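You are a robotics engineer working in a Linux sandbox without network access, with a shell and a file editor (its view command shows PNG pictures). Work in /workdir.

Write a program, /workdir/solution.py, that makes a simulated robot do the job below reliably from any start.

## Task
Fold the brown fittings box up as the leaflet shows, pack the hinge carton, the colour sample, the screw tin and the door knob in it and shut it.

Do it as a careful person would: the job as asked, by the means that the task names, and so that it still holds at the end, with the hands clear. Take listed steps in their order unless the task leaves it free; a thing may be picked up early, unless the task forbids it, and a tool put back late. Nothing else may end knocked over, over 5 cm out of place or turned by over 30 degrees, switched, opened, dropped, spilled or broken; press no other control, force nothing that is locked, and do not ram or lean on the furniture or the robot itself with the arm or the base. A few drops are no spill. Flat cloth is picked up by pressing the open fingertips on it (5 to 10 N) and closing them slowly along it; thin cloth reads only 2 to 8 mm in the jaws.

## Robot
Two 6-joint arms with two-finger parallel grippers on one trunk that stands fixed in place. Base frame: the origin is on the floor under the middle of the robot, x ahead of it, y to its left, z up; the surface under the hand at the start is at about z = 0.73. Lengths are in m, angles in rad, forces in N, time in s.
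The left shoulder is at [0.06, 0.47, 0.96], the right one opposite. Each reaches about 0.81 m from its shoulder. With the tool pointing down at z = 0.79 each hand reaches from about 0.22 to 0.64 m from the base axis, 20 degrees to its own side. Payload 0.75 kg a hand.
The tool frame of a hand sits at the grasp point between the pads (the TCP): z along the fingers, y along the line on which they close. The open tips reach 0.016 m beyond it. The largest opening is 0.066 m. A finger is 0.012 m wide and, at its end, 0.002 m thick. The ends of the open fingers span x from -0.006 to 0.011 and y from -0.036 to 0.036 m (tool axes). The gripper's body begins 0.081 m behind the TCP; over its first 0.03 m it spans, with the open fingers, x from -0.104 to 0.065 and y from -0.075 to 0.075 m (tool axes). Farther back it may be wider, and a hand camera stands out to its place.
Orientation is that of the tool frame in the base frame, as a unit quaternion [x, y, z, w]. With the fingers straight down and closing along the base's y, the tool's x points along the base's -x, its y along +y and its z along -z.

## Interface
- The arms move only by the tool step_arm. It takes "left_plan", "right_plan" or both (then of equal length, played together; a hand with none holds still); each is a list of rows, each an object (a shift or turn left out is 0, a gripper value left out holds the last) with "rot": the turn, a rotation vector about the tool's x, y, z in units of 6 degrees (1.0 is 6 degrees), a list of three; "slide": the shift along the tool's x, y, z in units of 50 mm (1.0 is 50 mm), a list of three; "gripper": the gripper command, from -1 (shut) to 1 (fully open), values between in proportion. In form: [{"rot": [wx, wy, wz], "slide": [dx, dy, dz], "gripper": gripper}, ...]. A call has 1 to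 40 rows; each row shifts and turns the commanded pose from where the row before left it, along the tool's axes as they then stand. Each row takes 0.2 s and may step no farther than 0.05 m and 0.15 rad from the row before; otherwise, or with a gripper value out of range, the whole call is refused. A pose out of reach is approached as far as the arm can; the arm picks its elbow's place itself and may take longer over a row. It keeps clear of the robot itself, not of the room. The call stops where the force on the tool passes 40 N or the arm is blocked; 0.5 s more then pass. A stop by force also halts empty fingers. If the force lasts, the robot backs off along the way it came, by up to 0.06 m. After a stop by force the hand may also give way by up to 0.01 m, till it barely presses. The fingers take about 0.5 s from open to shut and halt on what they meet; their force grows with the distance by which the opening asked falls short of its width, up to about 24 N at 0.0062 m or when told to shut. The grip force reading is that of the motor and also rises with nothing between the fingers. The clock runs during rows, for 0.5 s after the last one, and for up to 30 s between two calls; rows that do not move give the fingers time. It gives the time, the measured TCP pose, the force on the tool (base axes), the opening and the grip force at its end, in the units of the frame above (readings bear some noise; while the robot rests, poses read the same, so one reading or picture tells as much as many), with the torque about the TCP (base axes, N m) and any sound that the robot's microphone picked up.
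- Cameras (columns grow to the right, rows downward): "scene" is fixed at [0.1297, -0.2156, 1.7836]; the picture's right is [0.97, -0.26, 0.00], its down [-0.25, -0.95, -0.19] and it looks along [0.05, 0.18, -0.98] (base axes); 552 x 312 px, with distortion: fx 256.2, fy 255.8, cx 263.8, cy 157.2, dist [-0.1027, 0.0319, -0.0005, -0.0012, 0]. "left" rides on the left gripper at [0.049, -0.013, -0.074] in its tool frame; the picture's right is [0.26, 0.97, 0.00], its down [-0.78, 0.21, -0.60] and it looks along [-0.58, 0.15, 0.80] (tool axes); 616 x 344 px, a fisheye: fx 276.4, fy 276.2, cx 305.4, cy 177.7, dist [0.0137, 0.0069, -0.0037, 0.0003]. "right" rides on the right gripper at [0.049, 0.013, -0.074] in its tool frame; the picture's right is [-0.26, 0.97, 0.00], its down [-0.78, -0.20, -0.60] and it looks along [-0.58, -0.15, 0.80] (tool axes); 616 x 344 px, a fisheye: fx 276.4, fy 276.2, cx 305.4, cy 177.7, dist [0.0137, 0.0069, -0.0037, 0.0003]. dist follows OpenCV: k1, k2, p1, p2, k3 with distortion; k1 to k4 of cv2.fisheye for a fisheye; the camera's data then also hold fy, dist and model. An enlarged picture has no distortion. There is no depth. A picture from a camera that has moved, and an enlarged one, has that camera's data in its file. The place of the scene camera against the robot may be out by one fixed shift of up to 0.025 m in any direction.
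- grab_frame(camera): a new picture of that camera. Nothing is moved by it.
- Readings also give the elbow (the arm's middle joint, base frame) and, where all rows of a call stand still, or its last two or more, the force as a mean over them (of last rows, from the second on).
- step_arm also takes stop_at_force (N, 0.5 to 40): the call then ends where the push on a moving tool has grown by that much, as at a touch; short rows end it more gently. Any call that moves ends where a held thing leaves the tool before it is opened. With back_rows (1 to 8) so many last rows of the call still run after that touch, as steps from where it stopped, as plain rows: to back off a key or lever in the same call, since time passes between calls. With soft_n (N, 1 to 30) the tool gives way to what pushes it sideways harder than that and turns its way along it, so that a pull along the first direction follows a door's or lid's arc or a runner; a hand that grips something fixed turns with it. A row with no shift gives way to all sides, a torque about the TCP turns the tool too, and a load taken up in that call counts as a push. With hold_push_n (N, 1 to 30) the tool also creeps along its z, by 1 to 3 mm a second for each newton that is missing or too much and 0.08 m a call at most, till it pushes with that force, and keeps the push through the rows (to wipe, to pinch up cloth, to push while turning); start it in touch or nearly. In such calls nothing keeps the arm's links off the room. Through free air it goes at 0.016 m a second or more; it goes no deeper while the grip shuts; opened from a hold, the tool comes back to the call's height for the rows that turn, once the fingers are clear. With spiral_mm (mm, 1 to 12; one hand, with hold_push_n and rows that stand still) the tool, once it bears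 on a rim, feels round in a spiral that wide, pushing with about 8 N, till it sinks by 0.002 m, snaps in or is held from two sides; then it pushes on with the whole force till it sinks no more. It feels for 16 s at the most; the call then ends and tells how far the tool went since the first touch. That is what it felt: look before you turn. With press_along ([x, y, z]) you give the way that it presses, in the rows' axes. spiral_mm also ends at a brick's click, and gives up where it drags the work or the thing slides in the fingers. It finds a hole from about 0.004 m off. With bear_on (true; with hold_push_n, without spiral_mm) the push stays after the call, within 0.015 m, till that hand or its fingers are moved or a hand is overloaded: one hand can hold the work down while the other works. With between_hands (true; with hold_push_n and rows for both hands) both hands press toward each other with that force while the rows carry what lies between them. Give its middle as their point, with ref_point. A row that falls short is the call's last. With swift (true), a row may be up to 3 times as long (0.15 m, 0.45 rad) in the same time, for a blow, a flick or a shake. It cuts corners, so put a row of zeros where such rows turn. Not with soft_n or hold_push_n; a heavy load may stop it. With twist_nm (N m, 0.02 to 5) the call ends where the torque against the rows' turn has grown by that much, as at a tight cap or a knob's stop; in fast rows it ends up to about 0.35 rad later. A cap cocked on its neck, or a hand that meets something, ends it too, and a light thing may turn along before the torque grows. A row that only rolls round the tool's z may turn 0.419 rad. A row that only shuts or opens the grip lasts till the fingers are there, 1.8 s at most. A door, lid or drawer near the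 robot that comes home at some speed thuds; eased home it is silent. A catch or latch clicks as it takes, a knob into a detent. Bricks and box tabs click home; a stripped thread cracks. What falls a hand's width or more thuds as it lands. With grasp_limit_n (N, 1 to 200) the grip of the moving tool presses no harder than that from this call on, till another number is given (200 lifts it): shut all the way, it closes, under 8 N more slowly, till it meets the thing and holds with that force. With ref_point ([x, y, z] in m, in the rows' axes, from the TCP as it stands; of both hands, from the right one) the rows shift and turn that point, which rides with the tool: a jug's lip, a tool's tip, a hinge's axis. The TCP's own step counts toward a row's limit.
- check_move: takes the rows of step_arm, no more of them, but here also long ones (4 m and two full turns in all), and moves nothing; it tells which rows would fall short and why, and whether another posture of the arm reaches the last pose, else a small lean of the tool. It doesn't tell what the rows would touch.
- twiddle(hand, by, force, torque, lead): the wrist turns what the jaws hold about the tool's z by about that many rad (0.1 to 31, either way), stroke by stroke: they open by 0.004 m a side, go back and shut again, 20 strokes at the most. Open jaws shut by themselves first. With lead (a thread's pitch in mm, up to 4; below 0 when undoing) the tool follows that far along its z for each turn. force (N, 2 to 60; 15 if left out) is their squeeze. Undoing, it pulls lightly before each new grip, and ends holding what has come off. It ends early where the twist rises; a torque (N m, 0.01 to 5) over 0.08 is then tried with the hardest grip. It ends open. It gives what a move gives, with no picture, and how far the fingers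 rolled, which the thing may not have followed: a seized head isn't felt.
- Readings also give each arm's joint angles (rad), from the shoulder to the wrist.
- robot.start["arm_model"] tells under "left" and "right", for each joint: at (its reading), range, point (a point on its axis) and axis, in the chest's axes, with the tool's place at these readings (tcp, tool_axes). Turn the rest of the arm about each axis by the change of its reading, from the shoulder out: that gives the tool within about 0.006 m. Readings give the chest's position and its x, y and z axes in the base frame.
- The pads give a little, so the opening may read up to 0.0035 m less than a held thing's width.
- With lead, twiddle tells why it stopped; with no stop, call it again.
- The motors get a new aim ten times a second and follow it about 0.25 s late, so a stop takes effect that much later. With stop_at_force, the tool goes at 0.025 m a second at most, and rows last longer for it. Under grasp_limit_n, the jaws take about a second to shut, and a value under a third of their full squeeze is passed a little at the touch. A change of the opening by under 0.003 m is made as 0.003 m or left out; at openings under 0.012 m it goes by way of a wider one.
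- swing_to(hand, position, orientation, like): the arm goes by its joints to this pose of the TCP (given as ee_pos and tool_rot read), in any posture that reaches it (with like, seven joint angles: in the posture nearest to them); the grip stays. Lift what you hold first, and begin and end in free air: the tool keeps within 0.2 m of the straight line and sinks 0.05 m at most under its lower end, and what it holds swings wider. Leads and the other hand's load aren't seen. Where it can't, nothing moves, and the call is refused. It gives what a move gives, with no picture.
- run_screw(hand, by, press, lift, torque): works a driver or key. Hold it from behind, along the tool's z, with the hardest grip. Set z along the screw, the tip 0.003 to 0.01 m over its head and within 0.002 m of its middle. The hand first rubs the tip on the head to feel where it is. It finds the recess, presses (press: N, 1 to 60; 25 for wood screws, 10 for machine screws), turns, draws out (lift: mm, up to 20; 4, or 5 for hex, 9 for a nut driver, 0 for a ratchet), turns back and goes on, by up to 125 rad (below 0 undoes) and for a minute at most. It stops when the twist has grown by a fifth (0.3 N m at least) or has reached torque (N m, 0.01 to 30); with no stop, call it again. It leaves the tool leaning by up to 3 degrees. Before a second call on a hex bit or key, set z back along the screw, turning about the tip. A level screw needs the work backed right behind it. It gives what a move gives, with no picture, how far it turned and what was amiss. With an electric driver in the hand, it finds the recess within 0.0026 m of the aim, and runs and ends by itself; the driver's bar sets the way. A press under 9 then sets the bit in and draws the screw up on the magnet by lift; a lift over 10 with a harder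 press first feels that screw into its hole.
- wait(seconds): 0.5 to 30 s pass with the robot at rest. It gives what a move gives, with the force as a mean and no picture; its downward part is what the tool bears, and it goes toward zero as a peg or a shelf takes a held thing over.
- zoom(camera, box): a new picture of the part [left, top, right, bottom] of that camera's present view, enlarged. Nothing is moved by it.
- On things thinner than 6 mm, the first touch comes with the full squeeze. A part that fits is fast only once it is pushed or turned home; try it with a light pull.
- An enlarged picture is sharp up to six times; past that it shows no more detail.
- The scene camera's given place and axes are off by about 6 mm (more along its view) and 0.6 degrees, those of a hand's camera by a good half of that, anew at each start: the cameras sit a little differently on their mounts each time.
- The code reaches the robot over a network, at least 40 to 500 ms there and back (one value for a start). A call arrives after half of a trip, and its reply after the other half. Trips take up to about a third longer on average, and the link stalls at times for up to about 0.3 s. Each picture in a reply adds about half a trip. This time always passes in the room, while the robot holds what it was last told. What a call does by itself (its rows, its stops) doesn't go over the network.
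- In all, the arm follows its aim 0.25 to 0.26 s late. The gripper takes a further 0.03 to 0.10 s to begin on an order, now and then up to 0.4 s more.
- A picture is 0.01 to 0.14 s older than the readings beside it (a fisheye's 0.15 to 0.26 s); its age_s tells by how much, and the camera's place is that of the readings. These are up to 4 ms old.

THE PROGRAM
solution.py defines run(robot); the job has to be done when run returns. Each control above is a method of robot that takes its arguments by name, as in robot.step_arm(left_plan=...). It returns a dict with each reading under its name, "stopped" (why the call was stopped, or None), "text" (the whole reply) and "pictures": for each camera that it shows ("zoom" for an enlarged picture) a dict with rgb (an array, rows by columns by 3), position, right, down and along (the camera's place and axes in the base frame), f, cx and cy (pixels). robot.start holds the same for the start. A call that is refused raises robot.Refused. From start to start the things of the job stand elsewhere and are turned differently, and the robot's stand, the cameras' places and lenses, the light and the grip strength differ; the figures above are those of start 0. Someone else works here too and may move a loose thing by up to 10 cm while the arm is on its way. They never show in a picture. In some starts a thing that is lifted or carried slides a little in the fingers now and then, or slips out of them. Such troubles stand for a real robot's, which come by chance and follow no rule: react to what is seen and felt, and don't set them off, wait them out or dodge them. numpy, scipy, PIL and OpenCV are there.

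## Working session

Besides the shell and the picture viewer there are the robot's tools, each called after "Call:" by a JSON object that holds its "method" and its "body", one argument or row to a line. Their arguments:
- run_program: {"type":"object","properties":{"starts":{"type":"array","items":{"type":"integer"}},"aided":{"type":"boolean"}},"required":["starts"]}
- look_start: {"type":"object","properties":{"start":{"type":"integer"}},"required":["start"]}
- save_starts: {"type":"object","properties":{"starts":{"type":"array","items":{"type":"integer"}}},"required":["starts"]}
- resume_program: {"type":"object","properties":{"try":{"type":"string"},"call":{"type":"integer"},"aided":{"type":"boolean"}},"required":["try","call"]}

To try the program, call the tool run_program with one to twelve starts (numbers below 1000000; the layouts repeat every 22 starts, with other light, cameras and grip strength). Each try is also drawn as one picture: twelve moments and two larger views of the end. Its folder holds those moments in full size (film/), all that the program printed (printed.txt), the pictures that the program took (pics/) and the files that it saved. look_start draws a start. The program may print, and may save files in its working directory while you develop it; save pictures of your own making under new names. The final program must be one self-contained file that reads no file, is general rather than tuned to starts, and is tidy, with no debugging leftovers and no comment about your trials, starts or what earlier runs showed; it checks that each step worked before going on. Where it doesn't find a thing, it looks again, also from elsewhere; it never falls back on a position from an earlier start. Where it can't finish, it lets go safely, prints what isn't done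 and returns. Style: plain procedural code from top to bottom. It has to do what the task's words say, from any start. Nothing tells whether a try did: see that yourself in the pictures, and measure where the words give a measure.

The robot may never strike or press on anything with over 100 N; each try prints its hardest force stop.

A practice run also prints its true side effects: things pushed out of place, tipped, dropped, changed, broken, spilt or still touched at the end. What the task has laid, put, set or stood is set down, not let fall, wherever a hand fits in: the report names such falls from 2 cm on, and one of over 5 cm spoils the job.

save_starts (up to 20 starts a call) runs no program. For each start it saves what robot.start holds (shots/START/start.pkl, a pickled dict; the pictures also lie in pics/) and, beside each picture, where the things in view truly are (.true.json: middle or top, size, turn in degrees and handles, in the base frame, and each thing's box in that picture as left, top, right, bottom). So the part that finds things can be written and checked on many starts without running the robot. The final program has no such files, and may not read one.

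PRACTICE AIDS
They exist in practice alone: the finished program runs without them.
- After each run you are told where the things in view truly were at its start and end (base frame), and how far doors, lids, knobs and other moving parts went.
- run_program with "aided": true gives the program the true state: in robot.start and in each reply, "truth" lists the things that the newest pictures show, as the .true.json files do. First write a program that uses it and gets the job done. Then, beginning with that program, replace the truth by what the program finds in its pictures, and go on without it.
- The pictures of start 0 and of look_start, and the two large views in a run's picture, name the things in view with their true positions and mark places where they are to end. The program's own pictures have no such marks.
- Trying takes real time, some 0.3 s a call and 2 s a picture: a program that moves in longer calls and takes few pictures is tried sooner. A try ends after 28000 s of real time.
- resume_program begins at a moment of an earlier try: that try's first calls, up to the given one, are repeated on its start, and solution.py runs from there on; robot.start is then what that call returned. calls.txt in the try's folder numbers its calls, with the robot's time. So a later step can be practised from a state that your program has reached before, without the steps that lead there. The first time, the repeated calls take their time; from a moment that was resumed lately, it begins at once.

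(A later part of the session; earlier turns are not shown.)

```bash
cd /workdir; cat src/6_fold.py
```

```text
# ---------------------------------------------------------------- folding

def holding(hand, u, v, pitch, roll):
    """Shut fingertips on a panel that lies on the table."""
    return within_reach(hand, at((u, v, CARD + 6 * sin(pitch + 10)), upright(hand, pitch, roll), width=0))


def hold_down(hand, pose, force):
    move({hand: [above(pose, 10)]})
    move({hand: [pose._replace(force=-2 * UP), pose._replace(force=-force * UP)]}, pace=4, still=1)


def lift_off(*hands):
    move({hand: [aim(hand)._replace(force=NO_FORCE), above(aim(hand), 12)] for hand in hands}, pace=6)


def behind_side(s, angle, ahead=0, push=0, down=0):
    """The lowest corner of the outer fingertip at the edge of a side that stands at an angle."""
    R = spun(upright(hand_at(1), 18 if s > 0 else 10, 4 * s), UP, 10 * s)
    point = np.array([s * (91.5 + 51 * cos(angle) + CARD / 2 * sin(angle) - ahead), 55, 51 * sin(angle)])
    return at(point, R, outer_corner(R, s), OPEN, unit(-55 * s * U - point) * push - UP * down)


def outer_corner(R, s):
    return fingertip(R, s * U, OPEN) + lowest_corner(R)


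def touch_table(s):
    """Puts a fingertip down just beyond the edge of a side, and tells at what height it reads the table."""
    hand = hand_at(1)
    move({hand: [above(behind_side(s, 0, -7), 8)]}, pace=15)
    settle(hand)
    move({hand: [behind_side(s, 0, -7, 0, 4)]}, pace=4, still=1)
    return whereabouts(hand, outer_corner(aim(hand).R, s))[2]


def take_up(s):
    """Presses a fingertip against the edge of a flat side and takes it up by friction, while the other hand holds."""
    pusher, holder = hand_at(1), hand_at(-1)
    held = aim(holder)
    touch_table(s)
    pushes, against = (4, 4, 9, 9, 9, 14, 14), s * box_axes() @ U / 2
    move({pusher: [behind_side(s, 0, 0, push, 4) for push in pushes],
          holder: [held._replace(force=held.force + push * against) for push in pushes]}, pace=3, still=1)
    short = np.clip(142.5 - s * whereabouts(pusher, outer_corner(aim(pusher).R, s))[0], 0, 6)
    move({pusher: [behind_side(s, 0, short, 14, 10)]}, still=1)
    move({pusher: [behind_side(s, angle, short, push, down) for angle, push, down in (
        (0, 14, 5), (4, 14, 2), (12, 14, 1), (20, 14, 2), (30, 14, 3), (48, 12, 4))]}, pace=2.5, still=10)
    move({pusher: [behind_side(s, 48, -8), behind_side(s, 25, -16)], holder: [held]}, pace=10, still=2)
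    look({f"{SIDES[s]} side": (0, 50)})


def fold_side(s):
    """Raises a side and presses it so far over that it springs back to upright."""
    name, pusher, holder = f"{SIDES[s]} side", hand_at(1), hand_at(-1)
    stay = (55, 0, 40, 12) if s < 0 else (-52, 0, 40, 0)
    come_close({holder: above(holding(holder, *stay), 70), pusher: above(behind_side(s, 0, -7), 70)})
    hold_down(holder, holding(holder, *stay), 24)
    for _ in range(3):
        if angle_of(name) < 11:
            take_up(s)
    bent = angle_of(name)
    if bent < 11:  # the table's edge may be catching the fingertip, so the box is moved a little
        lift_off(*HANDS)
        return drag_blank({**work_place(), "centre": BOX["centre"] + np.copysign(13, 397 - BOX["centre"][0]) * U})
    table = touch_table(s)
    move({pusher: [above(behind_side(s, 0, -7), 3), above(behind_side(s, bent), -3 * bent ** 0.5)]}, pace=10)
    R = upright(pusher, 10)
    part = fingertip(R, s * U, 50)
    way = [within_reach(pusher, at((s * (91.5 - inward), 55, z), R, part, 50))
           for inward, z in ((-12, 36), (4, 40), (20, 38), (31, 31), (37, 25), (39, 22))]
    move({pusher: way[:-1]}, pace=7)
    slant = np.array([-0.4 * s, 0, -0.92])
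    for force in range(4, 29, 3):
        move({pusher: [pressing(way[-1], force * slant)]}, still=2)
        u, _, z = whereabouts(pusher, part)
        if 180 - heading_of((91.5 - s * u, z - table - 2.8)) > 149:
            break
    move({pusher: [pressing(way[-1], 0.55 * force * slant)]})
    wait(12)
    way_back = ((33, 30), (18, 40), (-5, 50), (-10, 90))
    move({pusher: [at((s * (91.5 - inward), 55, z), R, part) for inward, z in way_back]}, pace=12)
    lift_off(holder)


def on_ear(hand, s, angle, flipped, width, rise=0):
    """Jaws astride the ear at the hand's end of a side, with the ear turned in by the angle."""
    e = end_of(hand)
    R = spun(upright(hand, 0), UP, s * e * max(10, angle) + 180 * flipped)
    point = s * (91.5 - 36 * sin(angle)), e * (83.3 + 36 * cos(angle)), 38 + rise
    return within_reach(hand, at(point, R, width=width))


def wrist_twist(hand, poses):
    """The most that the last joint has to turn along a way."""
    q, most = inverse(hand, poses[0]), 0
    for pose in poses:
        q = inverse(hand, pose, q)
        most = max(most, abs(q[5]))
    return most


def fold_ear(s, e):
    """Grips an ear and turns it so far in that it springs back to square."""
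    name, hand, holder = f"{SIDES[s]} {ENDS[e]} ear", hand_at(e), hand_at(-e)
    first, top = angle_of(name), 150
    flipped = min((0, 1), key=lambda flip: 0.1 * flip + wrist_twist(
        hand, [on_ear(hand, s, angle, flip, 0) for angle in np.linspace(first, top, 20)]))
    stay = 0, -112 * e, 35, -10 * s
    come_close({holder: above(holding(holder, *stay), 70), hand: on_ear(hand, s, first, flipped, 54, 50)})
    hold_down(holder, holding(holder, *stay), 20)
    move({hand: [on_ear(hand, s, first, flipped, 54, 25), on_ear(hand, s, first, flipped, 54)]}, pace=15)
    settle(hand)
    first = max(10, first)
    move({hand: [on_ear(hand, s, first, flipped, 0)]}, closing=9, still=2)
    move({hand: [on_ear(hand, s, angle, flipped, 0) for angle in steps(first, top, 19)]})
    wait(10)
    move({hand: [on_ear(hand, s, angle, flipped, 0) for angle in steps(top, 90, 9)]
          + [on_ear(hand, s, 90, flipped, 30), on_ear(hand, s, 90, flipped, 30, 70)]}, closing=10)
    lift_off(holder)


def on_near_side(width, rise=0):
    return at((-91.5, -35, 36 + rise), upright(hand_at(-1), 20), width=width)


def under_front(angle, radius, tilt):
    """The lower fingertip on the outer face of the front wall, so far from its foot."""
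    R = across(tilt)
    point = (-25, 86.6 + radius * cos(angle), max(4, radius * sin(angle)))
    return at(point, R, fingertip(R, V, OPEN), OPEN)


def raise_front():
    """One hand lifts the box till the other can get under the front wall and stand it up."""
    hand, lifter = hand_at(1), hand_at(-1)
    come_close({lifter: on_near_side(44, 60), hand: above(under_front(0, 130, 50), 50)})
    move({lifter: [on_near_side(44, 25), on_near_side(44)], hand: [above(under_front(0, 130, 50), 8)]}, pace=15)
    settle(hand)
    grip(lifter, 0, closing=9)
    move({lifter: [on_near_side(0, max(0, 42 - 107 * sin(angle_of("front wall"))))]}, pace=10, still=1)
    move({hand: [under_front(0, 130, 50), under_front(0, 88, 50)]}, pace=10)
    move({lifter: [on_near_side(0), pressing(on_near_side(0), -8 * UP)], hand: [under_front(8, 90, 50)]}, pace=8)
    move({hand: [under_front(angle, 93, 50 - angle / 5) for angle in steps(8, 86, 13)]})
    wait(5)
    move({hand: [under_front(angle, 93, 50 - angle / 5) for angle in steps(86, 30, 7)] + [under_front(30, 150, 44)]})
    move({lifter: [on_near_side(0), on_near_side(30), on_near_side(30, 70)]}, closing=10)


def hold_behind_front(hand, pose):
    holder = other(hand)
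    come_close({holder: above(holding(holder, 0, -112, 35, -10), 70), hand: pose})
    hold_down(holder, holding(holder, 0, -112, 35, -10), 20)


def levering(front, lean, width, radius=41, gap=0):
    """The inner fingertip on the front wall, with the jaws leaning inward against it."""
    R = across(90 - front - lean)
    point = spot("front wall", 0, 86.6 + radius, {"front wall": front}, CARD + gap)
    return at(point, R, fingertip(R, -V, width), width)


def bend_wall_top():
    """Levers the inner wall over a fingertip, so that the outer of the two creases gives first."""
    hand, front = hand_at(1), angle_of("front wall")
    start = levering(front, 62 - front, 50, 125, 24)
    hold_behind_front(hand, above(start, 20))
    move({hand: [start, levering(front, 62 - front, 50, 95, 24), levering(50, 15, 36, 41, 10)]}, pace=15)
    settle(hand)
    move({hand: [levering(50, 15, 20)] + [levering(50 - 18 * t, 15 + 78 * t, 20) for t in steps(0, 1, 13)]},
         pace=6, closing=6)
    wait(8)
    move({hand: [levering(38, 50, 20), levering(38, 50, 44, 41, 10), above(levering(38, 50, 44, 41, 10), 80)]},
         pace=20, closing=10)
    lift_off(other(hand))


def jaws(lower, upper, u=0, pitch=0):
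    """The pose that has the fingertips at two points, each given as v and z."""
    span, middle = np.subtract(upper, lower), np.add(upper, lower) / 2
    return at((u, *middle), across(heading_of((-span[0], span[1])), pitch), width=length(span))


def roll_front_over():
    """Stands the front wall against the ears and folds the inner wall down over them."""
    hand = hand_at(1)
    hold_behind_front(hand, above(jaws((213, 19), (190, 52), 35, -10), 50))
    move({hand: [jaws((213, 19), (190, 52), 35, -10)]}, pace=20)
    standing_up = ((163, 23), (140, 56)), ((138, 33), (115, 66)), ((94, 33), (69, 66)), ((89, 25), (52, 50))
    move({hand: [jaws(*tips, 35, -10) for tips in standing_up]}, pace=8, turning=4, still=1)
    folding_down = ((89, 19), (48, 32)), ((89, 13), (53, 17)), ((89, 11), (61, 12))
    move({hand: [pressing(jaws(*tips, 35, -10), -6 * UP) for tips in folding_down]}, pace=5, turning=4, still=1)
    for _ in range(7):  # rocking the jaws walks the tabs along the base
        before = opening(hand)
        move({hand: [at((35, 82, 12), across(min(12, before - 5), -10), width=0)]}, turning=3, closing=4, still=2)
        move({hand: [at((35, 83, 11), across(0, -10))]}, turning=4, still=2)
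        if before - 0.4 < opening(hand) < 11:
            break
    assume({"front wall": 90, "wall top": 72, "inner wall": 108} if opening(hand) < 11 else
           {"front wall": 52, "wall top": 55, "inner wall": 45})
    move({hand: [aim(hand)._replace(width=40), above(aim(hand), 100)._replace(width=40)]}, pace=20, closing=5)
    lift_off(other(hand))


def press_tabs_home():
    """Presses on the wall top till the tabs of the inner wall have clicked into their slots."""
    hand = hand_at(1)
    assume(dict.fromkeys(["front wall", *carried_by("far side"), *carried_by("near side")], 90))
    for _ in range(3):
        come_close({hand: at((0, 83, 120), upright(hand, 0), width=0)})
        pose = at((0, 83, 54), upright(hand, 0))
        move({hand: [above(pose, 10)]}, pace=15)
        settle(hand)
        move({hand: [pressing(pose, -force * UP) for force in range(2, 29, 2)]}, pace=4, still=4)
        lift_off(hand)
        if ROBOT["clicks"]:
            break
        grip_front_wall()
        leave_front_wall()
    else:
        print("the tabs were not heard to click")
    assume({"wall top": 88, "inner wall": 91})


def slope(angle):
    """The direction of a panel behind the box that has been raised by the angle."""
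    return np.array([0, -cos(angle), sin(angle)])


def on_lid(back, lid, along, flap=0, beyond=0):
    """A point in the middle of the lid, or so far beyond its end on the flap."""
    return (0, -86.6, CARD / 2) + 51 * slope(back) + along * slope(back + lid) + beyond * slope(back + lid + flap)


def tipped(point, angle):
    """Where a point gets to when the box is tipped up about its front edge."""
    return 87.9 * V + turn(U, -angle) @ (np.asarray(point) - 87.9 * V)


def on_front_wall(width, tip=0, rise=0):
    return at(tipped((0, 83.2, 16 + rise), tip), across(tip), width=width)


def on_flap(back, lid, flap, width, beyond=22, tip=0, lean=0):
    point = tipped(on_lid(back, lid, 163, flap, beyond), tip)
    return within_reach(hand_at(-1), at(point, across(back + lid + flap + tip + lean - 90), width=width))


def grip_front_wall():
    hand = hand_at(1)
    come_close({hand: on_front_wall(34, rise=70)})
    move({hand: [on_front_wall(34, rise=45), on_front_wall(34)]}, pace=15)
    if not 4 < grip(hand, 0, closing=6) < 13:
        raise RuntimeError("the front wall was missed")


def leave_front_wall():
    move({hand_at(1): [on_front_wall(0), on_front_wall(30), on_front_wall(30, rise=90)]}, closing=6)


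def carry_box():
    """Takes the box to its work place by its front wall."""
    hand = hand_at(1)
    grip_front_wall()
    move({hand: [on_front_wall(0, rise=1)]})
    BOX.update(work_place())
    move({hand: [on_front_wall(0, rise=1), on_front_wall(0)]}, pace=8, turning=2)
    settle(hand)
    leave_front_wall()
    inspect()


def raise_back():
    """Tips the box up till the flap can be gripped, and stands the back wall up by it."""
    front, back, tip = hand_at(1), hand_at(-1), 18
    wall, lid = angle_of("back wall"), angle_of("lid")
    if wall + lid < 15:
        wall, lid = wall - 3, lid - 2
    else:
        tip = 0
    grip_front_wall()
    move({back: route(back, above(on_flap(wall, lid, 0, 60, 80, tip, 10), 40))})
    move({front: [on_front_wall(0, angle) for angle in steps(0, tip, 6)]})
    move({back: [on_flap(wall, lid, 0, 60, beyond, tip, 10) for beyond in (80, 20)]}, pace=20)
    grip(back, 0)
    shares = steps(1, 0, 12)
    move({front: [on_front_wall(0, tip * t) for t in shares],
          back: [on_flap(30 + (wall - 30) * t, lid * t, 0, 0, 20, tip * t, 10 * t) for t in shares]}, pace=45)
    move({back: [on_flap(angle, 0, 0, 0) for angle in steps(30, 90, 12)]})
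    wait(8)
    move({back: [on_flap(angle, 0, 0, 0) for angle in steps(90, 52, 7)]
          + [on_flap(52, 0, 0, 40), on_flap(52, 0, 0, 40, 90)]}, closing=10)
    assume({"back wall": 34})
    leave_front_wall()


def on_wing(s, angle, flip, width, back=0, radius=32, lean=15):
    """Jaws round a wing, nearly along its crease, with the wing turned in by the angle."""
    along = slope(angle_of("back wall", "lid"))
    outward = s * U * cos(angle) + slope(angle_of("back wall", "lid") + 90) * sin(angle)
    z = -along * cos(lean) - outward * sin(lean)
    point = on_lid(angle_of("back wall"), angle_of("lid"), 124) + 87 * s * U + radius * outward - back * z
    return at(point, pointing(z, outward * flip), width=width)


def astride_wing(s, angle, flip, back=0, gap=0):
    """One fingertip under the lid and the other on a wing that is turned in by the angle."""
    half = 90 - angle / 2
    return on_wing(s, 180 - half, flip, 84 * sin(half) - 4, back, 36 * cos(half) - 6 - gap, -15)


def turn_wing(s):
    """Grips a wing and turns it as far in as the fingers allow."""
    hand, first, top = hand_at(-1), angle_of(f"{SIDES[s]} wing"), 155
    flip = min((1, -1), key=lambda f: wrist_twist(hand, [on_wing(s, a, f, 0) for a in steps(first, top, 20)]))
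    move({hand: route(hand, on_wing(s, first, flip, 50, 70), free_height(hand))}, still=2)
    look({"back wall": (angle_of("back wall") - 6, angle_of("back wall") + 6)})
    move({hand: [on_wing(s, first, flip, 50, back) for back in (60, 0)]}, pace=20)
    grip(hand, 0, closing=9)
    move({hand: [on_wing(s, angle, flip, 0) for angle in steps(first, top, 21)]})
    wait(10)
    move({hand: [on_wing(s, angle, flip, 0) for angle in steps(top, 88, 9)]
          + [on_wing(s, 88, flip, 26), on_wing(s, 88, flip, 26, 95)]}, closing=10)
    assume({f"{SIDES[s]} wing": 85})


def fold_wing(s):
    """Turns a wing in and pinches it toward the lid, so that it stays a little past square and clears the side."""
    hand = hand_at(-1)
    grip_front_wall()
    move({hand_at(1): [pressing(on_front_wall(0, rise=-3), -8 * UP)]})
    if angle_of(f"{SIDES[s]} wing") < 78:
        turn_wing(s)
    flip = min((1, -1), key=lambda f: sum(awkwardness(hand, astride_wing(s, angle, f, 0, 16)) for angle in (84, 160)))
    move({hand: route(hand, astride_wing(s, 84, flip, 95, 16), free_height(hand))}, still=2)
    look({f"{SIDES[s]} wing": (0, 120)})
    if angle_of(f"{SIDES[s]} wing") > 72:
        move({hand: [astride_wing(s, 84, flip, back, 16) for back in (90, 0)]}, pace=20)
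        move({hand: [astride_wing(s, angle, flip) for angle in np.linspace(84, 160, 12)]}, pace=8)
        wait(10)
        move({hand: [astride_wing(s, angle, flip) for angle in steps(160, 84, 7)]
              + [astride_wing(s, 84, flip, 95, 16)]})
    leave_front_wall()


def fold_flap():
    """Turns the flap in, but not so far that it would no longer bear on the front wall."""
    hand, top = hand_at(-1), 105
    grip_front_wall()
    move({hand_at(1): [pressing(on_front_wall(0, rise=-3), -8 * UP)]})
    wall, lid, flap = angle_of("back wall"), angle_of("lid"), angle_of("flap")
    move({hand: route(hand, on_flap(wall, lid, flap, 50, 110), free_height(hand))})
    move({hand: [on_flap(wall, lid, flap - 6, 50, 24)]}, pace=20)
    grip(hand, 0, closing=9)
    move({hand: [on_flap(*angles, 0, 24) for angles in steps((wall, lid, flap), (28, 0, top), 14)]})
    wait(10)
    move({hand: [on_flap(*angles, 0, 24) for angles in steps((28, 0, top), (33, 0, 62), 7)]
          + [on_flap(33, 0, 62, 30, 24), on_flap(33, 0, 62, 30, 80)]}, closing=10)
    assume({"back wall": 33, "lid": 0, "flap": 60})
    leave_front_wall()
```

```bash
cd /workdir; cat src/7_job.py; cat mk.sh lg.sh; cat dev/t3.py; ls dev; cat dev/link.py 2>/dev/null; cat dev/t8.py; cat /tmp/q2.py
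```

```text
# ---------------------------------------------------------------- packing and shutting

def in_box(name):
    u, v, _ = to_box(PLACES[name].centre)
    return abs(u) < 80 and -75 < v < 70


def pack(name):
    """Sets a thing down in the box and tells whether it did.

    A thing that only a leaning hand can reach is first brought nearer. One that has fallen into the box is taken up
    and set down anew, if there is room for the fingers.
    """
    u, leftward = ITEMS[name].place
    goal = from_box((u, leftward * end_of("left"), 0))
    hand, heading, tilt, pose = plan_carry(name, goal, (BOX["heading"], BOX["heading"] + 180), TABLE + CARD, 15)
    grasp = grasp_pose(PLACES[name].centre, heading, tilt)
    if in_box(name) and crowding(grasp, obstacles(name)) > 1.8:
        return True
    if awkwardness(hand, grasp) > 2:
        park(name, free_spot(name))
    elif carry(name, hand, heading, tilt, pose):
        inspect()
        return in_box(name)
    return False


def against_front(hand, v, z):
    """Both open fingertips on the outside of the front wall."""
    return at((0, v + 4.6, z), upright(hand, 40), width=40)


def under_lid(back, lid, along, tilt, width, gap=0):
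    """The upper fingertip on the outer face of the lid."""
    R = across(-tilt)
    point = on_lid(back, lid, along) + slope(back + lid - 90) * (CARD / 2 + gap)
    return at(point, R, fingertip(R, V + UP, width + 2), width)


def astride_hinge(lid):
    """One fingertip behind the upright back wall and the other on the lid."""
    span = (on_lid(90, lid, 45) + slope(lid) * CARD / 2)[1:] - (-88, 34)
    return under_lid(90, lid, 45, heading_of(span), length(span) - 3)


def lid_face(lid, short_by, flap=0, beyond=0):
    """A point, as v and z, on the outside of the lid or its flap, with the back wall upright."""
    return (on_lid(90, lid, 163 - short_by, flap, beyond) + slope(lid + flap) * CARD / 2)[1:]


def astride_flap(lid, share):
    """One fingertip on the lid and the other near the edge of the flap, which it turns in as the share goes to 1."""
    return jaws(lid_face(lid, 0, 45 + 77 * share, 39 - 9 * share), lid_face(lid, 23 + 9 * share))


def bring_lid_over():
    """One hand pushes the back wall upright and the lid most of the way over, the other keeps the box from sliding."""
    front, back = hand_at(1), hand_at(-1)
    wall, lid = angle_of("back wall"), angle_of("lid")

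    def lifting(share, gap=0):
        low = np.clip((90 - wall - lid) / 57, 0, 1) * (1 - share)
        return under_lid(wall + (90 - wall) * share, lid, 40 + 100 * low, 60 + 18 * low, 54 - 34 * low, gap)

    come_close({front: against_front(front, 110, 80), back: above(backed(lifting(0, 25), 100), 40)})
    move({front: [against_front(front, 110, 30), against_front(front, 88, 30)],
          back: [backed(lifting(0, 25), 90), lifting(0, 15)]}, pace=20)
    move({back: [lifting(share) for share in steps(0, 1, 11)]})
    move({back: [under_lid(90, angle, 40 + angle / 13, 60 - angle / 3.7, 54) for angle in steps(min(lid, 60), 66, 11)]
          + [astride_hinge(66)]})
    move({front: [against_front(front, 150, 40), against_front(front, 160, 130)]})
    assume({"back wall": 88, "lid": 58})


def shut_lid():
    """Tucks the flap in behind the front wall and presses the lid down."""
    front, back = hand_at(1), hand_at(-1)
    if angle_of("back wall", "lid") < 150:
        bring_lid_over()
    else:
        come_close({back: backed(astride_hinge(66), 70)})
        move({back: [backed(astride_hinge(66), distance) for distance in (60, 0)]}, pace=10)
    move({front: route(front, above(astride_flap(56, 0), 70), 190)}, still=2)
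    look({"back wall": (78, 94), "lid": (30, 84)})
    lid = min(76, angle_of("back wall", "lid") - 88)
    if lid < 46:
        raise RuntimeError("the lid does not come over")
    move({front: [above(astride_flap(lid, 0), 35)]}, pace=15)
    settle(front)
    move({front: [astride_flap(lid, share) for share in np.linspace(0, 1, 9)]}, pace=8, closing=4, still=2)
    angles = steps(lid, 77, 10)
    move({front: [astride_flap(angle, 1) for angle in angles],
          back: [astride_hinge(max(66, angle - 6)) for angle in angles]}, still=1)
    move({front: [jaws(tip, lid_face(angle, 32)) for tip, angle in (((67, 61), 80), ((74, 62), 82), ((98, 68), 83))],
          back: [astride_hinge(75)]}, pace=3, turning=4, closing=5)
    move({front: [jaws((100, 66 - 14 * t), lid_face(83 + 8 * t, 32)) for t in steps(0, 1, 6)],
          back: [astride_hinge(75 + 13 * t) for t in steps(0, 1, 6)]})
    move({hand: [pressing(aim(hand), -3 * UP)] for hand in HANDS})
    wait(12)
    move({front: [above(aim(front), 60)]}, pace=10)
    move({back: [above(aim(back), 60)]}, pace=10)
    assume({"back wall": 88, "lid": 92, "flap": 85})


# ---------------------------------------------------------------- the job

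def is_covered():
    return angle_of("back wall", "lid") > 125


def bring_to_work_place():
    for _ in range(5):
        if is_covered() or not out_of_place():
            return
        if is_tray():
            carry_box()
        else:
            clear_the_way()
            drag_blank(work_place())
    raise RuntimeError("the box cannot be brought within reach of both hands")


def fold(creases, least, groups, step, *arguments):
    """Takes a step, again if need be, till the creases are seen to stand at least at the angle."""
    for _ in range(6):
        if angle_of(*creases) < least:
            try:
                bring_to_work_place()
                step(*arguments)
            except RuntimeError as trouble:
                recover(trouble)
            inspect(*groups)
    if angle_of(*creases) < least:
        raise RuntimeError(f"the {creases[-1]} does not stay folded")


def lock_front():
    (press_tabs_home if is_tray() else roll_front_over)()


def close_up():
    (shut_lid if angle_of("flap") > 45 or is_covered() else fold_flap)()


def fold_box():
    for s in (-1, 1):
        side, *ears = carried_by(f"{SIDES[s]} side")
        fold([side], 82, [{side: (0, 110)}] + [{ear: (-46, 4)} for ear in ears], fold_side, s)
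    for e, s in itertools.product(ENDS, SIDES):
        ear = f"{SIDES[s]} {ENDS[e]} ear"
        fold([ear], 78, [{ear: (-46, 120)}], fold_ear, s, e)
    fold(["front wall"], 22, [{"front wall": (0, 92)}], raise_front)
    fold(["wall top"], 20, [{"front wall": (8, 72), "wall top": (0, 80)}], bend_wall_top)
    fold(["wall top"], 82, [{"front wall": (22, 92)}], lock_front)
    assume({"front wall": 90})
    fold(["back wall"], 22, [{"back wall": (0, 70), "lid": (-8, 12)}], raise_back)
    for s in SIDES:
        wing = f"{SIDES[s]} wing"
        fold([wing], 90, [{"back wall": (15, 60)}, {wing: (0, 120)}], fold_wing, s)
    fold(["flap"], 45, [{"back wall": (15, 60)}, {"flap": (0, 100)}], fold_flap)


def pack_box():
    for name in ITEMS:
        for _ in range(7):
            try:
                if pack(name):
                    break
            except RuntimeError as trouble:
                recover(trouble)
                retrieve(name)
        if not in_box(name):
            raise RuntimeError(f"the {name} is not in the box")


def run(robot):
    begin(robot)
    try:
        calibrate()
        survey(ITEMS)
        clear_the_way()
        fold_box()
        pack_box()
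        fold(["back wall", "lid"], 173, [{"back wall": (12, 92), "lid": (0, 100)}, {"flap": (-20, 100)}], close_up)
    except (RuntimeError, robot.Refused) as trouble:
        print(f"Not done: {trouble}.")
        let_go()
#!/bin/bash
# usage: mk.sh trial.py [state.pkl]   builds a development solution.py
cd /workdir; python3 - "$@" <<'P'
import sys,base64,glob
s=''.join(open(f).read() for f in sorted(glob.glob('src/[0-9]*.py')))
if 'def run(robot)' in s: s+='\nfinal_run=run\n'
s+=open('dev/debug.py').read()
s+='STATES=%r\n'%[base64.b64encode(open(f,'rb').read()) for f in sys.argv[2:]]
open('solution.py','w').write(s+open(sys.argv[1]).read())
P
#!/bin/bash
# usage: lg.sh [number of runs] [grep -v pattern]   one line per step
cd /workdir; date +%H:%M; for d in $(ls -d runs/*|tail -${1:-1}); do echo "## $d"; grep -v -E "${2:-zzzz}" $d/log.txt | python3 -c "
import sys,re
out=[];box=''
for l in sys.stdin:
    l=l.strip()
    m=re.match(r'#(\d+) t\d+ \w+ box (\S+ \S+ \S+) (err (\S+) (\S+) (\S+))? ?(.*)',l)
    if m:
        e=[float(x) for x in m.groups()[3:6]] if m[3] else [0,0,0]
        if 'ref' not in globals(): ref=e
        bad=' BOXERR%s'%e if max(abs(e[0]-ref[0]),abs(e[1]-ref[1]))>3.5 or abs(e[2]-ref[2])>1.5 else ''
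        l=('| '+m[7] if m[7] else '')+bad
        if out and re.match('>> (drag|carry)',out[-1]): l+=' @'+m[2]
    l=re.sub(r'spot (\w+ \w+) (\w)\w+ \[.*?\] err \[ *(\S+) +(\S+)\] (\S+)',r'(\2 \3 \4 \5)',l).replace('.)',')').replace('. ',' ').replace('peek held','held').replace(' call ',' ')
    if l.startswith(('>>','END','Trace','File')) or not out: out.append(l)
    elif l: out[-1]+=' '+l
print('\n'.join(x[:${3:-330}] for x in out))"; done
def trial(robot):
    final_run(robot)
005_start17.pkl
005_start9.pkl
an1.py
an2.py
an3.py
an4.py
an5.py
an6.py
an7.py
d3.py
debug.py
dry.py
e1.py
e10.py
e11.py
e12.py
e13.py
e14.py
e15.py
e2.py
e3.py
e4.py
e5.py
e6.py
e6b.py
e6c.py
e7.py
e8.py
e9.py
kin.py
lib0.py
lib1.py
lib2.py
off.py
ops.py
reg.py
reg2.py
seq.py
t1.py
t2.py
t3.py
t4.py
t5.py
t6.py
t7.py
t8.py
tr.py
tr0.py
vis0.py
def trial(robot):
    begin(robot); stand_aside()
    def show(tag):
        t = ROBOT['reading']['text']
        log(tag, ROBOT['reading']['stopped'], [l[:400] for l in t.split('\n') if not re.match(r'(left|right)(_| joints)|chest|time_s', l)], *[(forward(h, joints(h)).p - ARM[h]['command'].p).round() for h in HANDS])
    def raw(ds, n):
        call('step_arm', **{h + '_plan': [{'slide': (ARM[h]['command'].R.T @ d / 50).tolist()}] * n for h, d in ds.items()})
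    raw({'right': 40 * U, 'left': 20 * U}, 20); show('out')
    raw({'right': 0 * U, 'left': 0 * U}, 2); show('still')
    raw({'right': -40 * U, 'left': -20 * U}, 5); show('back')
    raw({'right': 3 * U + 38 * U}, 4); show('near')
    raw({'right': 2 * U}, 30); show('creep')
    raw({'right': -20 * U}, 5); show('back')
import sys; sys.path.insert(0,'/workdir/dev'); from off import *
for f in sorted(glob.glob('/workdir/runs/084_start125/rec_*_item.pkl'))[-13:-8]+sorted(glob.glob('/workdir/runs/084_start125/rec_*_item.pkl'))[-8:-5]:
    r=load(f); c,d,rd=r['pics'][-1]; ROBOT['reading']=rd
    pic=m._as_picture(c,dict(d,rgb=cv2.imdecode(np.frombuffer(d['rgb'],np.uint8),1)) if isinstance(d['rgb'],bytes) else d)
    n='door knob'; t=r['things'][n]; mid=np.array(t['centre'])*1000
    s,p=search_item(pic,n,ITEMS[n].size,mid,20,1); print(f[-12:-9],c,'%.2f'%s,p.centre-mid)
```

```bash
cd /workdir; cat dev/debug.py; cat dev/dry.py; cat dev/d3.py; cat /tmp/d3.py; cat dev/off.py; cat runs/086*/log.txt | head -20
```

```text
# ================================================================ development only
import pickle, os, sys, time, traceback, base64, zlib
np.set_printoptions(precision=1, suppress=True, linewidth=200)
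LOG = open('log.txt', 'w'); DEV = {'n': 0, 'truth': {}, 'rec': 0, 'dry': False, 'cheat': False}
def log(*a): print(*a, file=LOG); LOG.flush()
class Link:
    def __init__(s, r): s.r = r; s.start = r.start; s.Refused = r.Refused; note(r.start)
    def __getattr__(s, k):
        def call(**kw):
            r = getattr(s.r, k)(**kw); DEV['n'] += 1; note(r)
            if k != 'step_arm' and 'heard' in r['text']: log('   !! heard in', k)
            if k == 'step_arm':
                extra = [l for l in r['text'].split('\n') if not l.startswith(('left', 'right', 'chest', 'time_s', 'stops so far'))]
                if extra and 'left the tool' not in str(extra): log('   !!', DEV['n'], re.sub(r'\(the readings.*|; the commanded.*|the force on the tool passed its limit', '', str(extra))[:90], *([[f.name + ':%d' % f.lineno for f in traceback.extract_stack()[:-1] if f.name not in ('move', 'g', 'call')][-2:], *[(box_axes().T @ r[h + '_wrist_force']).round() for h in HANDS]] if r['stopped'] else []))
            return r
        return call
def note(r):
    DEV['t'] = r.get('time_s', DEV.get('t', 0))
    for t in r.get('truth', []):
        n = t['name'].replace('brown fittings box', '').strip() or 'box'
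        DEV['truth'][n] = dict(t, n=DEV['n'])
def true_box(fresh=4):
    T = DEV['truth']
    if 'box' not in T: return None
    b = T['box']; heading = b['yaw'] - 90; c = np.array([*b['centre'][:2], 0.73]) * 1000
    m = np.sign(sin(heading)); ang = {}
    for n, t in T.items():
        if 'now' in t and t['n'] >= DEV['n'] - fresh:
            n = n.replace('lid wing', 'wing').replace('lid flap', 'flap').replace('left', 'far' if m > 0 else 'near').replace('right', 'near' if m > 0 else 'far')
            ang[n] = t['now']
    return {'centre': c, 'heading': heading, 'angles': ang}
def short(n): return ''.join(w[0] for w in n.split()) if ' ' in n else n
def compare(tag, names=()):
    t = true_box(); s = '#%d t%.0f %s box %.0f %.0f %.1f' % (DEV['n'], DEV['t'], tag, *BOX['centre'][:2], BOX['heading'])
    if t:
        s += ' err %.1f %.1f %.1f ' % (*(BOX['centre'] - t['centre'])[:2], wrapped(BOX['heading'] - t['heading']))
        s += ' '.join('%s=%.0f(%.1f)' % (short(n), BOX['angles'][n], a) for n, a in t['angles'].items() if n in names or abs(a - BOX['angles'][n]) > 4)
    else: s += ' ' + ' '.join('%s=%.0f' % (short(n), BOX['angles'][n]) for n in names)
    log(s); return t
def snapshot(): return dict(ARM=ARM, CAMERA=CAMERA, BOX=BOX, PLACES=PLACES, truth=DEV['truth'], n=DEV['n'], clicks=ROBOT['clicks'], scene={k: v for k, v in ROBOT['link'].start['pictures']['scene'].items() if k != 'rgb'})
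def plain(x):
    if isinstance(x, Pose): return ('Pose', tuple(x))
    if isinstance(x, Place): return tuple(x)
    if isinstance(x, dict): return {k: plain(v) for k, v in x.items()}
    return x
def unplain(x):
    if isinstance(x, tuple) and len(x) == 2 and isinstance(x[0], str) and x[0] == 'Pose': return Pose(*x[1])
    if isinstance(x, dict): return {k: unplain(v) for k, v in x.items()}
    return x
def mark(tag):
    report(tag)
    if DEV['dry']: return
    pickle.dump(plain(snapshot()), open('state_%s.pkl' % tag, 'wb')); log('MARK', tag, 'call', DEV['n'], 't%.0f' % DEV['t'])
def load_state(st):
    st = unplain(st)
    for k in ('ARM', 'CAMERA', 'BOX', 'PLACES'): globals()[k].clear(); globals()[k].update(st[k])
    PLACES.update({n: Place(*(*p, ITEMS[n].size)[:3]) for n, p in PLACES.items()})
    DEV.update(truth=st['truth'], n=st['n']); return st
def restore(robot):
    def off(st): return sum(np.abs(st['ARM'][h]['q'] - st['ARM'][h]['offsets'] - np.array(robot.start[h + '_joint angles'])[[0, 1, 3, 4, 5, 6]]).sum() for h in HANDS)
    st = load_state(min((pickle.loads(base64.b64decode(s)) for s in STATES), key=off)); log('state', st['n']); ROBOT.update(link=robot, reading=robot.start, clicks=st['clicks'])
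    robot.start = dict(robot.start, pictures={'scene': dict(st['scene'], rgb=np.zeros((312, 552, 3), np.uint8))})
    if DEV['dry']: move({h: [aim(h)] for h in HANDS})
def rep(tag, h, part=TIP):
    if DEV['dry']: return
    a = aim(h); p = whereabouts(h, part)
    log('  ', tag, h[0], 'tip', p, 'err', p - to_box(a.p + a.R @ part), 'F', (box_axes().T @ reading(h, 'wrist_force')).round(), 'w %.1f' % opening(h))
_as_picture = as_picture; RAW = []
def as_picture(camera, data):
    p = _as_picture(camera, data)
    if data is not ROBOT['link'].start['pictures']['scene']: RAW.append((camera, data, {k: v for k, v in ROBOT['reading'].items() if 'joint' in k or 'width' in k}))
    del RAW[:-6]; return p
def record(kind, before, count, **more):
    DEV['rec'] += 1
    pics = [(c, dict(d, rgb=cv2.imencode('.png', d['rgb'])[1].tobytes()), r) for c, d, r in RAW[-count:]]
    pickle.dump(dict(state=before, pics=pics, truth=true_box(), things=dict(DEV['truth']), **more), open('rec_%03d_%s.pkl' % (DEV['rec'], kind), 'wb'))
def frozen(): return pickle.loads(pickle.dumps(plain(snapshot())))
_look = look
def look(*groups, hands=HANDS):
    names = [n for g in groups for n in g]
    if DEV['dry']:
        BOX['angles'] = {**BOX['angles'], **{n: DRY[n].pop(0) if len(DRY[n]) > 1 else DRY[n][0] for n in names}}; return
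    before = frozen(); RAW.clear()
    try: _look(*groups, hands=hands)
    except RuntimeError as e:
        log('   look failed', e)
        if not DEV['cheat']: record('look', before, 6, groups=groups); raise
    record('look', before, 6, groups=groups); t = compare('look', names)
    if DEV['cheat'] and t:
        BOX['angles'] = {**BOX['angles'], **t['angles']}
        if length(BOX['centre'] - t['centre']) > 10 or abs(wrapped(BOX['heading'] - t['heading'])) > 2.5: BOX.update(centre=t['centre'], heading=t['heading']); log('   (pose from truth)')
_sighting = sighting
def sighting(hand, first):
    before = frozen(); s = _sighting(hand, first); record('calib', before, 1)
    if s is None: log('   no sighting', hand)
    return s
_spot_item = spot_item
def spot_item(picture, name, middle, radius, fallen=False):
    before = frozen(); ok = _spot_item(picture, name, middle, radius, fallen); t = DEV['truth'].get(name)
    if picture is not DEV.get('pic'): record('item', before, 1, name=name, middle=middle, radius=radius); DEV['pic'] = picture
    if ok: log('   spot', name, picture['camera'], PLACES[name][0][:2], *(('err', PLACES[name][0][:2] - np.array(t['centre'][:2]) * 1000, round(wrapped(PLACES[name][1] - t['yaw'], 180)) * (not is_round(PLACES[name].size))) if t else ()), *([PLACES[name].size, t and t['centre'][2]] if fallen else []))
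    return ok
# ---- design-time clearance model
BODY = np.array([[-30, 30, -75, 75, -111, -81], [-35, 35, -35, 35, -200, -111], [-120, -30, -24, 24, -145, -85], [30, 68, -33, 33, -105, -70], [-28, 28, -63, 63, -81, -50]], float)
GRID = np.vstack([np.stack(np.meshgrid(*[np.linspace(b[2 * i], b[2 * i + 1], 4) for i in range(3)]), -1).reshape(-1, 3) for b in BODY[:4]])
def hand_points(w): return np.vstack([GRID, [[x * (6 + 22 * t), s * (w / 2 + o * (2 + 28 * t)), 16 - 71 * t] for t in np.linspace(0, 1, 5) for s in (1, -1) for x in (1, -1) for o in (0, 1)]])
def watch():
    pts = {h: aim(h).p + hand_points(aim(h).width) @ aim(h).R.T for h in HANDS}; best = 1e9
    for h, o in (HANDS, HANDS[::-1]):
        L = (pts[h] - aim(o).p) @ aim(o).R; d = np.maximum(BODY[None, :, 0::2] - L[:, None], L[:, None] - BODY[None, :, 1::2])
        best = min(best, (length(np.maximum(d, 0)) + np.minimum(d.max(2), 0)).min())
    out = {'hands': best}
    for h in HANDS:
        q = ARM[h]['q']; n = h[0]
        out[n + 'table'] = pts[h][:256, 2].min() - TABLE; out[n + 'plat'] = np.maximum(pts[h][:, 0] - 160, pts[h][:, 2] - 830).min()
        out[n + 'reach'] = 606 - length(to_wrist(h, aim(h))); out[n + 'q4'] = abs(q[4]) * 50
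        out.update({n + 'lim%d' % j: 100 * min(q[j] - JOINT_RANGE[j, 0], JOINT_RANGE[j, 1] - q[j]) for j in range(6)})
        if BOX: DEV.setdefault('low', []).append(to_box(pts[h][pts[h][:, 2] < TABLE + 35]))
    m = DEV.setdefault('min', {})
    for k, v in out.items(): m[k] = min(m.get(k, 1e9), v)
def report(tag):
    if DEV['dry']: log('==', tag, {k: round(v) for k, v in DEV.pop('min', {}).items() if v < 18}, 'rows', DEV.pop('rows', 0))
_move = move
def move(ways, pace=35, turning=8, closing=30, still=0, **options):
    if not DEV['dry']: return _move(ways, pace, turning, closing, still, **options)
    rows = {h: in_rows(aim(h), way, pace, turning, closing) for h, way in ways.items()}; n = max(map(len, rows.values()))
    for i in range(n):
        for h, poses in rows.items():
            pose = poses[min(i, len(poses) - 1)]; q = inverse(h, pose, ARM[h]['q'])
            if np.abs(q - ARM[h]['q']).max() > 0.35: log('   jump', h, q - ARM[h]['q'], [f.name + ':%d' % f.lineno for f in traceback.extract_stack()[-3:-1]], i, n, to_box(pose.p).round(), round(length(to_wrist(h, pose))))
            ARM[h].update(q=q, aim=pose)
        watch()
    DEV['rows'] = DEV.get('rows', 0) + n + still + 3
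    ROBOT['reading'] = {h + k: v for h in HANDS for k, v in (('_joint angles', np.insert(ARM[h]['q'] - ARM[h]['offsets'], 2, 0)), ('_grip_width', max(aim(h).width, DEV.get('held', 2)) / 1000), ('_wrist_force', np.zeros(3)), ('_grasp_force', 10))}
_wait = wait
def wait(seconds):
    if not DEV['dry']: _wait(seconds)
def run(robot):
    try: trial(robot if DEV['dry'] else Link(robot))
    except Exception: log(traceback.format_exc()[-900:])
    log('END t%.0f calls %d cpu %.0f' % (DEV.get('t', 0), DEV['n'], time.process_time()))

def traced(name, tag=None):
    f = globals()[name]
    def g(*a, **k):
        label = name + ''.join('_%s' % str(x).replace(' ', '') for x in a if isinstance(x, (int, str)) and x not in HANDS)
        if not DEV['dry']:
            DEV['marks'] = DEV.get('marks', 0) + 1; pickle.dump(plain(snapshot()), open('state_%d.pkl' % DEV['n'], 'wb')); log('>>', label, 'call', DEV['n'], 't%.0f' % DEV['t'])
        return f(*a, **k)
    globals()[name] = g
for _n in ('park', 'lay_flat', 'retrieve', 'drag_blank', 'fold_side', 'fold_ear', 'bend_wall_top', 'raise_front', 'roll_front_over', 'press_tabs_home', 'raise_back', 'carry_box', 'fold_wing', 'fold_flap', 'pack', 'shut_lid'): traced(_n)
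_print = print
def print(*a, **k):
    if 'file' not in k and __name__ != 'solution_offline' and 'link' in ROBOT and not DEV['dry']: _print('PRINT', str(a[0])[:60], file=LOG); LOG.flush()
    _print(*a, **k)
def peek(tag, names, h=None, part=TIP):
    if DEV['dry'] or 'truth' not in ROBOT['link'].start: return
    ROBOT['link'].grab_frame(camera='scene'); t = true_box(0)
    log('   peek', tag, *['%s=%.0f' % (short(n), t['angles'][n]) for n in names if t and n in t['angles']], *(('tip', whereabouts(h, part)) if h else ()))
import sys; sys.path.insert(0,'/workdir/dev'); from off import *
DEV['dry']=True
def places(): 
    for n in ITEMS:
        t=DEV['truth'].get(n)
        if t: PLACES[n]=(np.array(t['centre'])*1000,t['yaw'])
def A(**k): BOX['angles']={**BOX['angles'],**{n.replace('_',' '):v for n,v in k.items()}}
for k,dx,dy,dh in eval(sys.argv[1]):
    s=shot(k); begin(Fake(s)); t=true_box(); BOX.update(t,angles=dict.fromkeys(NAMES[1:],0.)); m.stand_aside(); places(); log('####',k,dx,dy,dh)
    m.DRY={n:[30] for n in NAMES}; m.DRY.update({'back wall':[32],'lid':[52],'far wing':[86],'near wing':[86]})
    def do(f,*a):
        try: f(*a); m.rest()
        except RuntimeError as e: log('ERR',e)
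        report(f.__name__ if f.__name__!='g' else [n for n in dir(m) if getattr(m,n) is f][0]+str(a))
    BOX.update(work_place()); sg=np.sign(BOX['heading']); BOX.update(centre=BOX['centre']+(dx,dy*sg,0),heading=BOX['heading']+dh*sg); m.rest(); DEV.pop('min')
    for s in (-1,1): do(fold_side,s); BOX['angles'][SIDES[s]+' side']=90
    for e in ENDS:
        for s in SIDES: n=f'{SIDES[s]} {ENDS[e]} ear'; BOX['angles'][n]=-30; do(fold_ear,s,e); BOX['angles'][n]=90
    do(raise_front); A(front_wall=40); do(bend_wall_top); A(wall_top=42); do(roll_front_over); A(front_wall=90,wall_top=88,inner_wall=92); DEV['held']=8; do(raise_back); A(back_wall=32)
    for s in SIDES: do(fold_wing,s); BOX['angles'][SIDES[s]+' wing']=87
    do(fold_flap); A(flap=61); m.DRY['back wall']=[90]; do(shut_lid); A(back_wall=52,lid=54); m.DRY['lid']=[64]; do(shut_lid); DEV['held']=2
print(''.join(l for l in open('log.txt') if '{}' not in l))
import sys,time; sys.path.insert(0,'/workdir/dev'); from off import *
DEV['dry']=True
for k in range(22):
    s=shot(k); begin(Fake(s)); t=true_box(); BOX.update(t,angles=dict.fromkeys(NAMES[1:],0.)); m.stand_aside(); report('')
    for n in ITEMS:
        t=DEV['truth'].get(n)
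        if t: PLACES[n]=(np.array(t['centre'])*1000,t['yaw'])
    CAMERA['scene'].update(table=0.0); pic=m._as_picture('scene',s['pictures']['scene']); m.zoom_on=lambda *a: dict(pic,brown=pic['brown']*0,light=pic['light']*0)
    def spot_item(p,name,mid,r):
        if r==30: PLACES[name]=(np.array([*mid[:2],740]),PLACES[name][1])
        return True
    m.spot_item=spot_item; m.take=lambda h:None; m.bare_table=lambda p,g: np.ones(g.shape[:2],bool); out=[]; m.holds=lambda *a:True; m.DRY={}
    for n in PLACES:
        if room_left(PLACES[n][0])<half_size(n)+12: a=PLACES[n][0]; park(n,free_spot(n)); out.append('%s %s->%s room %d'%(n[:5],a[:2].round(),PLACES[n][0][:2].round(),room_left(PLACES[n][0])-half_size(n)))
    drag_blank(); report('%d %s'%(k,out))
    BOX['angles']={**dict.fromkeys(NAMES[1:],90.),'back wall':32,'lid':0,'flap':61}
    for n in PLACES:
        for i in range(3):
            if not in_box(n): pack(n)
        if i!=2 or not in_box(n): log('fail',n)
    report('   pack %d'%len(PLACES))
print(''.join(l for l in open('log.txt') if not l.startswith('==  {')))
import sys,time; sys.path.insert(0,'/workdir/dev'); from off import *
DEV['dry']=True
for k in range(22):
    s=shot(k); begin(Fake(s)); t=true_box(); BOX.update(t,angles=dict.fromkeys(NAMES[1:],0.)); m.stand_aside(); report('')
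    for n in ITEMS:
        t=DEV['truth'].get(n)
        if t: PLACES[n]=(np.array(t['centre'])*1000,t['yaw'])
    CAMERA['scene'].update(table=0.0); pic=m._as_picture('scene',s['pictures']['scene']); m.zoom_on=lambda *a: dict(pic,brown=pic['brown']*0,light=pic['light']*0)
    def spot_item(p,name,mid,r):
        if r==30: PLACES[name]=(np.array([*mid[:2],740]),PLACES[name][1])
        return True
    m.spot_item=spot_item; m.take=lambda h:None; m.bare_table=lambda p,g: np.ones(g.shape[:2],bool); out=[]; m.holds=lambda *a:True; m.DRY={}
    for n in PLACES:
        if room_left(PLACES[n][0])<half_size(n)+12: a=PLACES[n][0]; park(n,free_spot(n)); out.append('%s %s->%s room %d'%(n[:5],a[:2].round(),PLACES[n][0][:2].round(),room_left(PLACES[n][0])-half_size(n)))
    drag_blank(); report('%d %s'%(k,out))
    BOX['angles']={**dict.fromkeys(NAMES[1:],90.),'back wall':32,'lid':0,'flap':61}
    for n in PLACES:
        for i in range(3):
            if not in_box(n): pack(n)
        if i!=2 or not in_box(n): log('fail',n)
    report('   pack %d'%len(PLACES))
print(''.join(l for l in open('log.txt') if not l.startswith('==  {')))
"""offline helpers"""
import sys,os,pickle,json,glob; os.chdir('/tmp'); sys.path[:0]=['/workdir']
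import builtins, solution as m; from solution import *; print=builtins.print
class Fake:
    def __init__(s,start): s.start=start; s.queue=[]
    def next(s,key):
        c,d,r=s.queue.pop(0); ROBOT['reading']=r; return dict(r,pictures={key:d},text='')
    def zoom(s,**k): return s.next('zoom')
    def grab_frame(s,camera): return s.next(camera)
def shot(k):
    s=pickle.load(open(f'/workdir/shots/{k}/start.pkl','rb')); s['truth']=json.load(open(f'/workdir/shots/{k}/pics/000_scene.true.json'))['things']; DEV['truth'].clear(); note(s); return s
def load(f):
    r=pickle.load(open(f,'rb')); st=load_state(r['state'])
    r['pics']=[(c,dict(d,rgb=cv2.imdecode(np.frombuffer(d['rgb'],np.uint8),1)),{**{h+'_grip_width':aim(h).width/1000 for h in HANDS},**q}) for c,d,q in r['pics']]
    ROBOT.update(link=Fake({'pictures':{'scene':dict(st['scene'],rgb=np.zeros((312,552,3),np.uint8))}}),reading=r['pics'][0][2],clicks=0); ROBOT['link'].queue=list(r['pics']); return r
def pictures(r):
    out=[]
    for c,d,q in r['pics']: ROBOT['reading']=q; out.append(m._as_picture(c,d))
    return out
def drawn(p,box=None,fx=1.0):
    im=cv2.resize(np.clip(p['colour'],0,255).astype(np.uint8)[:,:,::-1],None,fx=fx,fy=fx,interpolation=cv2.INTER_CUBIC)
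    if box:
        e=visible_edges(p,box,NAMES)
        if len(e['point']):
            s,b,h=edge_strength(p,e,1)
            for (x,y),fr,st,hi in zip(e['pixel'],e['free'],s.max(1),h.any(1)):
                cv2.circle(im,(int((x+.5)*fx),int((y+.5)*fx)),1,(160,160,160) if hi else (0,0,255) if st<0.35 else (0,255,0) if fr else (255,255,0),-1)
    return im
def sheet(ims,cols,out='/workdir/view/a.png'):
    H,W=max(i.shape[0] for i in ims),max(i.shape[1] for i in ims); ims=[cv2.copyMakeBorder(i,0,H-i.shape[0],0,W-i.shape[1],0) for i in ims]
    while len(ims)%cols: ims.append(ims[0]*0)
    cv2.imwrite(out,np.vstack([np.hstack(ims[i:i+cols]) for i in range(0,len(ims),cols)]))
out None ['right hand out of reach, approached as far as the arm can: row 12 (row 12: the arm is stretched; short by 0.015 m and 0.0 rad)'] [238.   2.   1.] [466.  -1.   1.]
still None [] [238.   2.   1.] [466.  -1.   3.]
back None [] [142.   1.  -2.] [266.   1.  -2.]
near None [] [142.   1.  -2.] [428.  -1.   1.]
creep None ['right hand out of reach, approached as far as the arm can: row 20 (row 20: the arm is stretched; short by 0.003 m and 0.0 rad)'] [141.   1.  -2.] [466.   0.   1.]
back None [] [141.   1.  -2.] [368.   0.  -8.]
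END t18 calls 7 cpu 0
```

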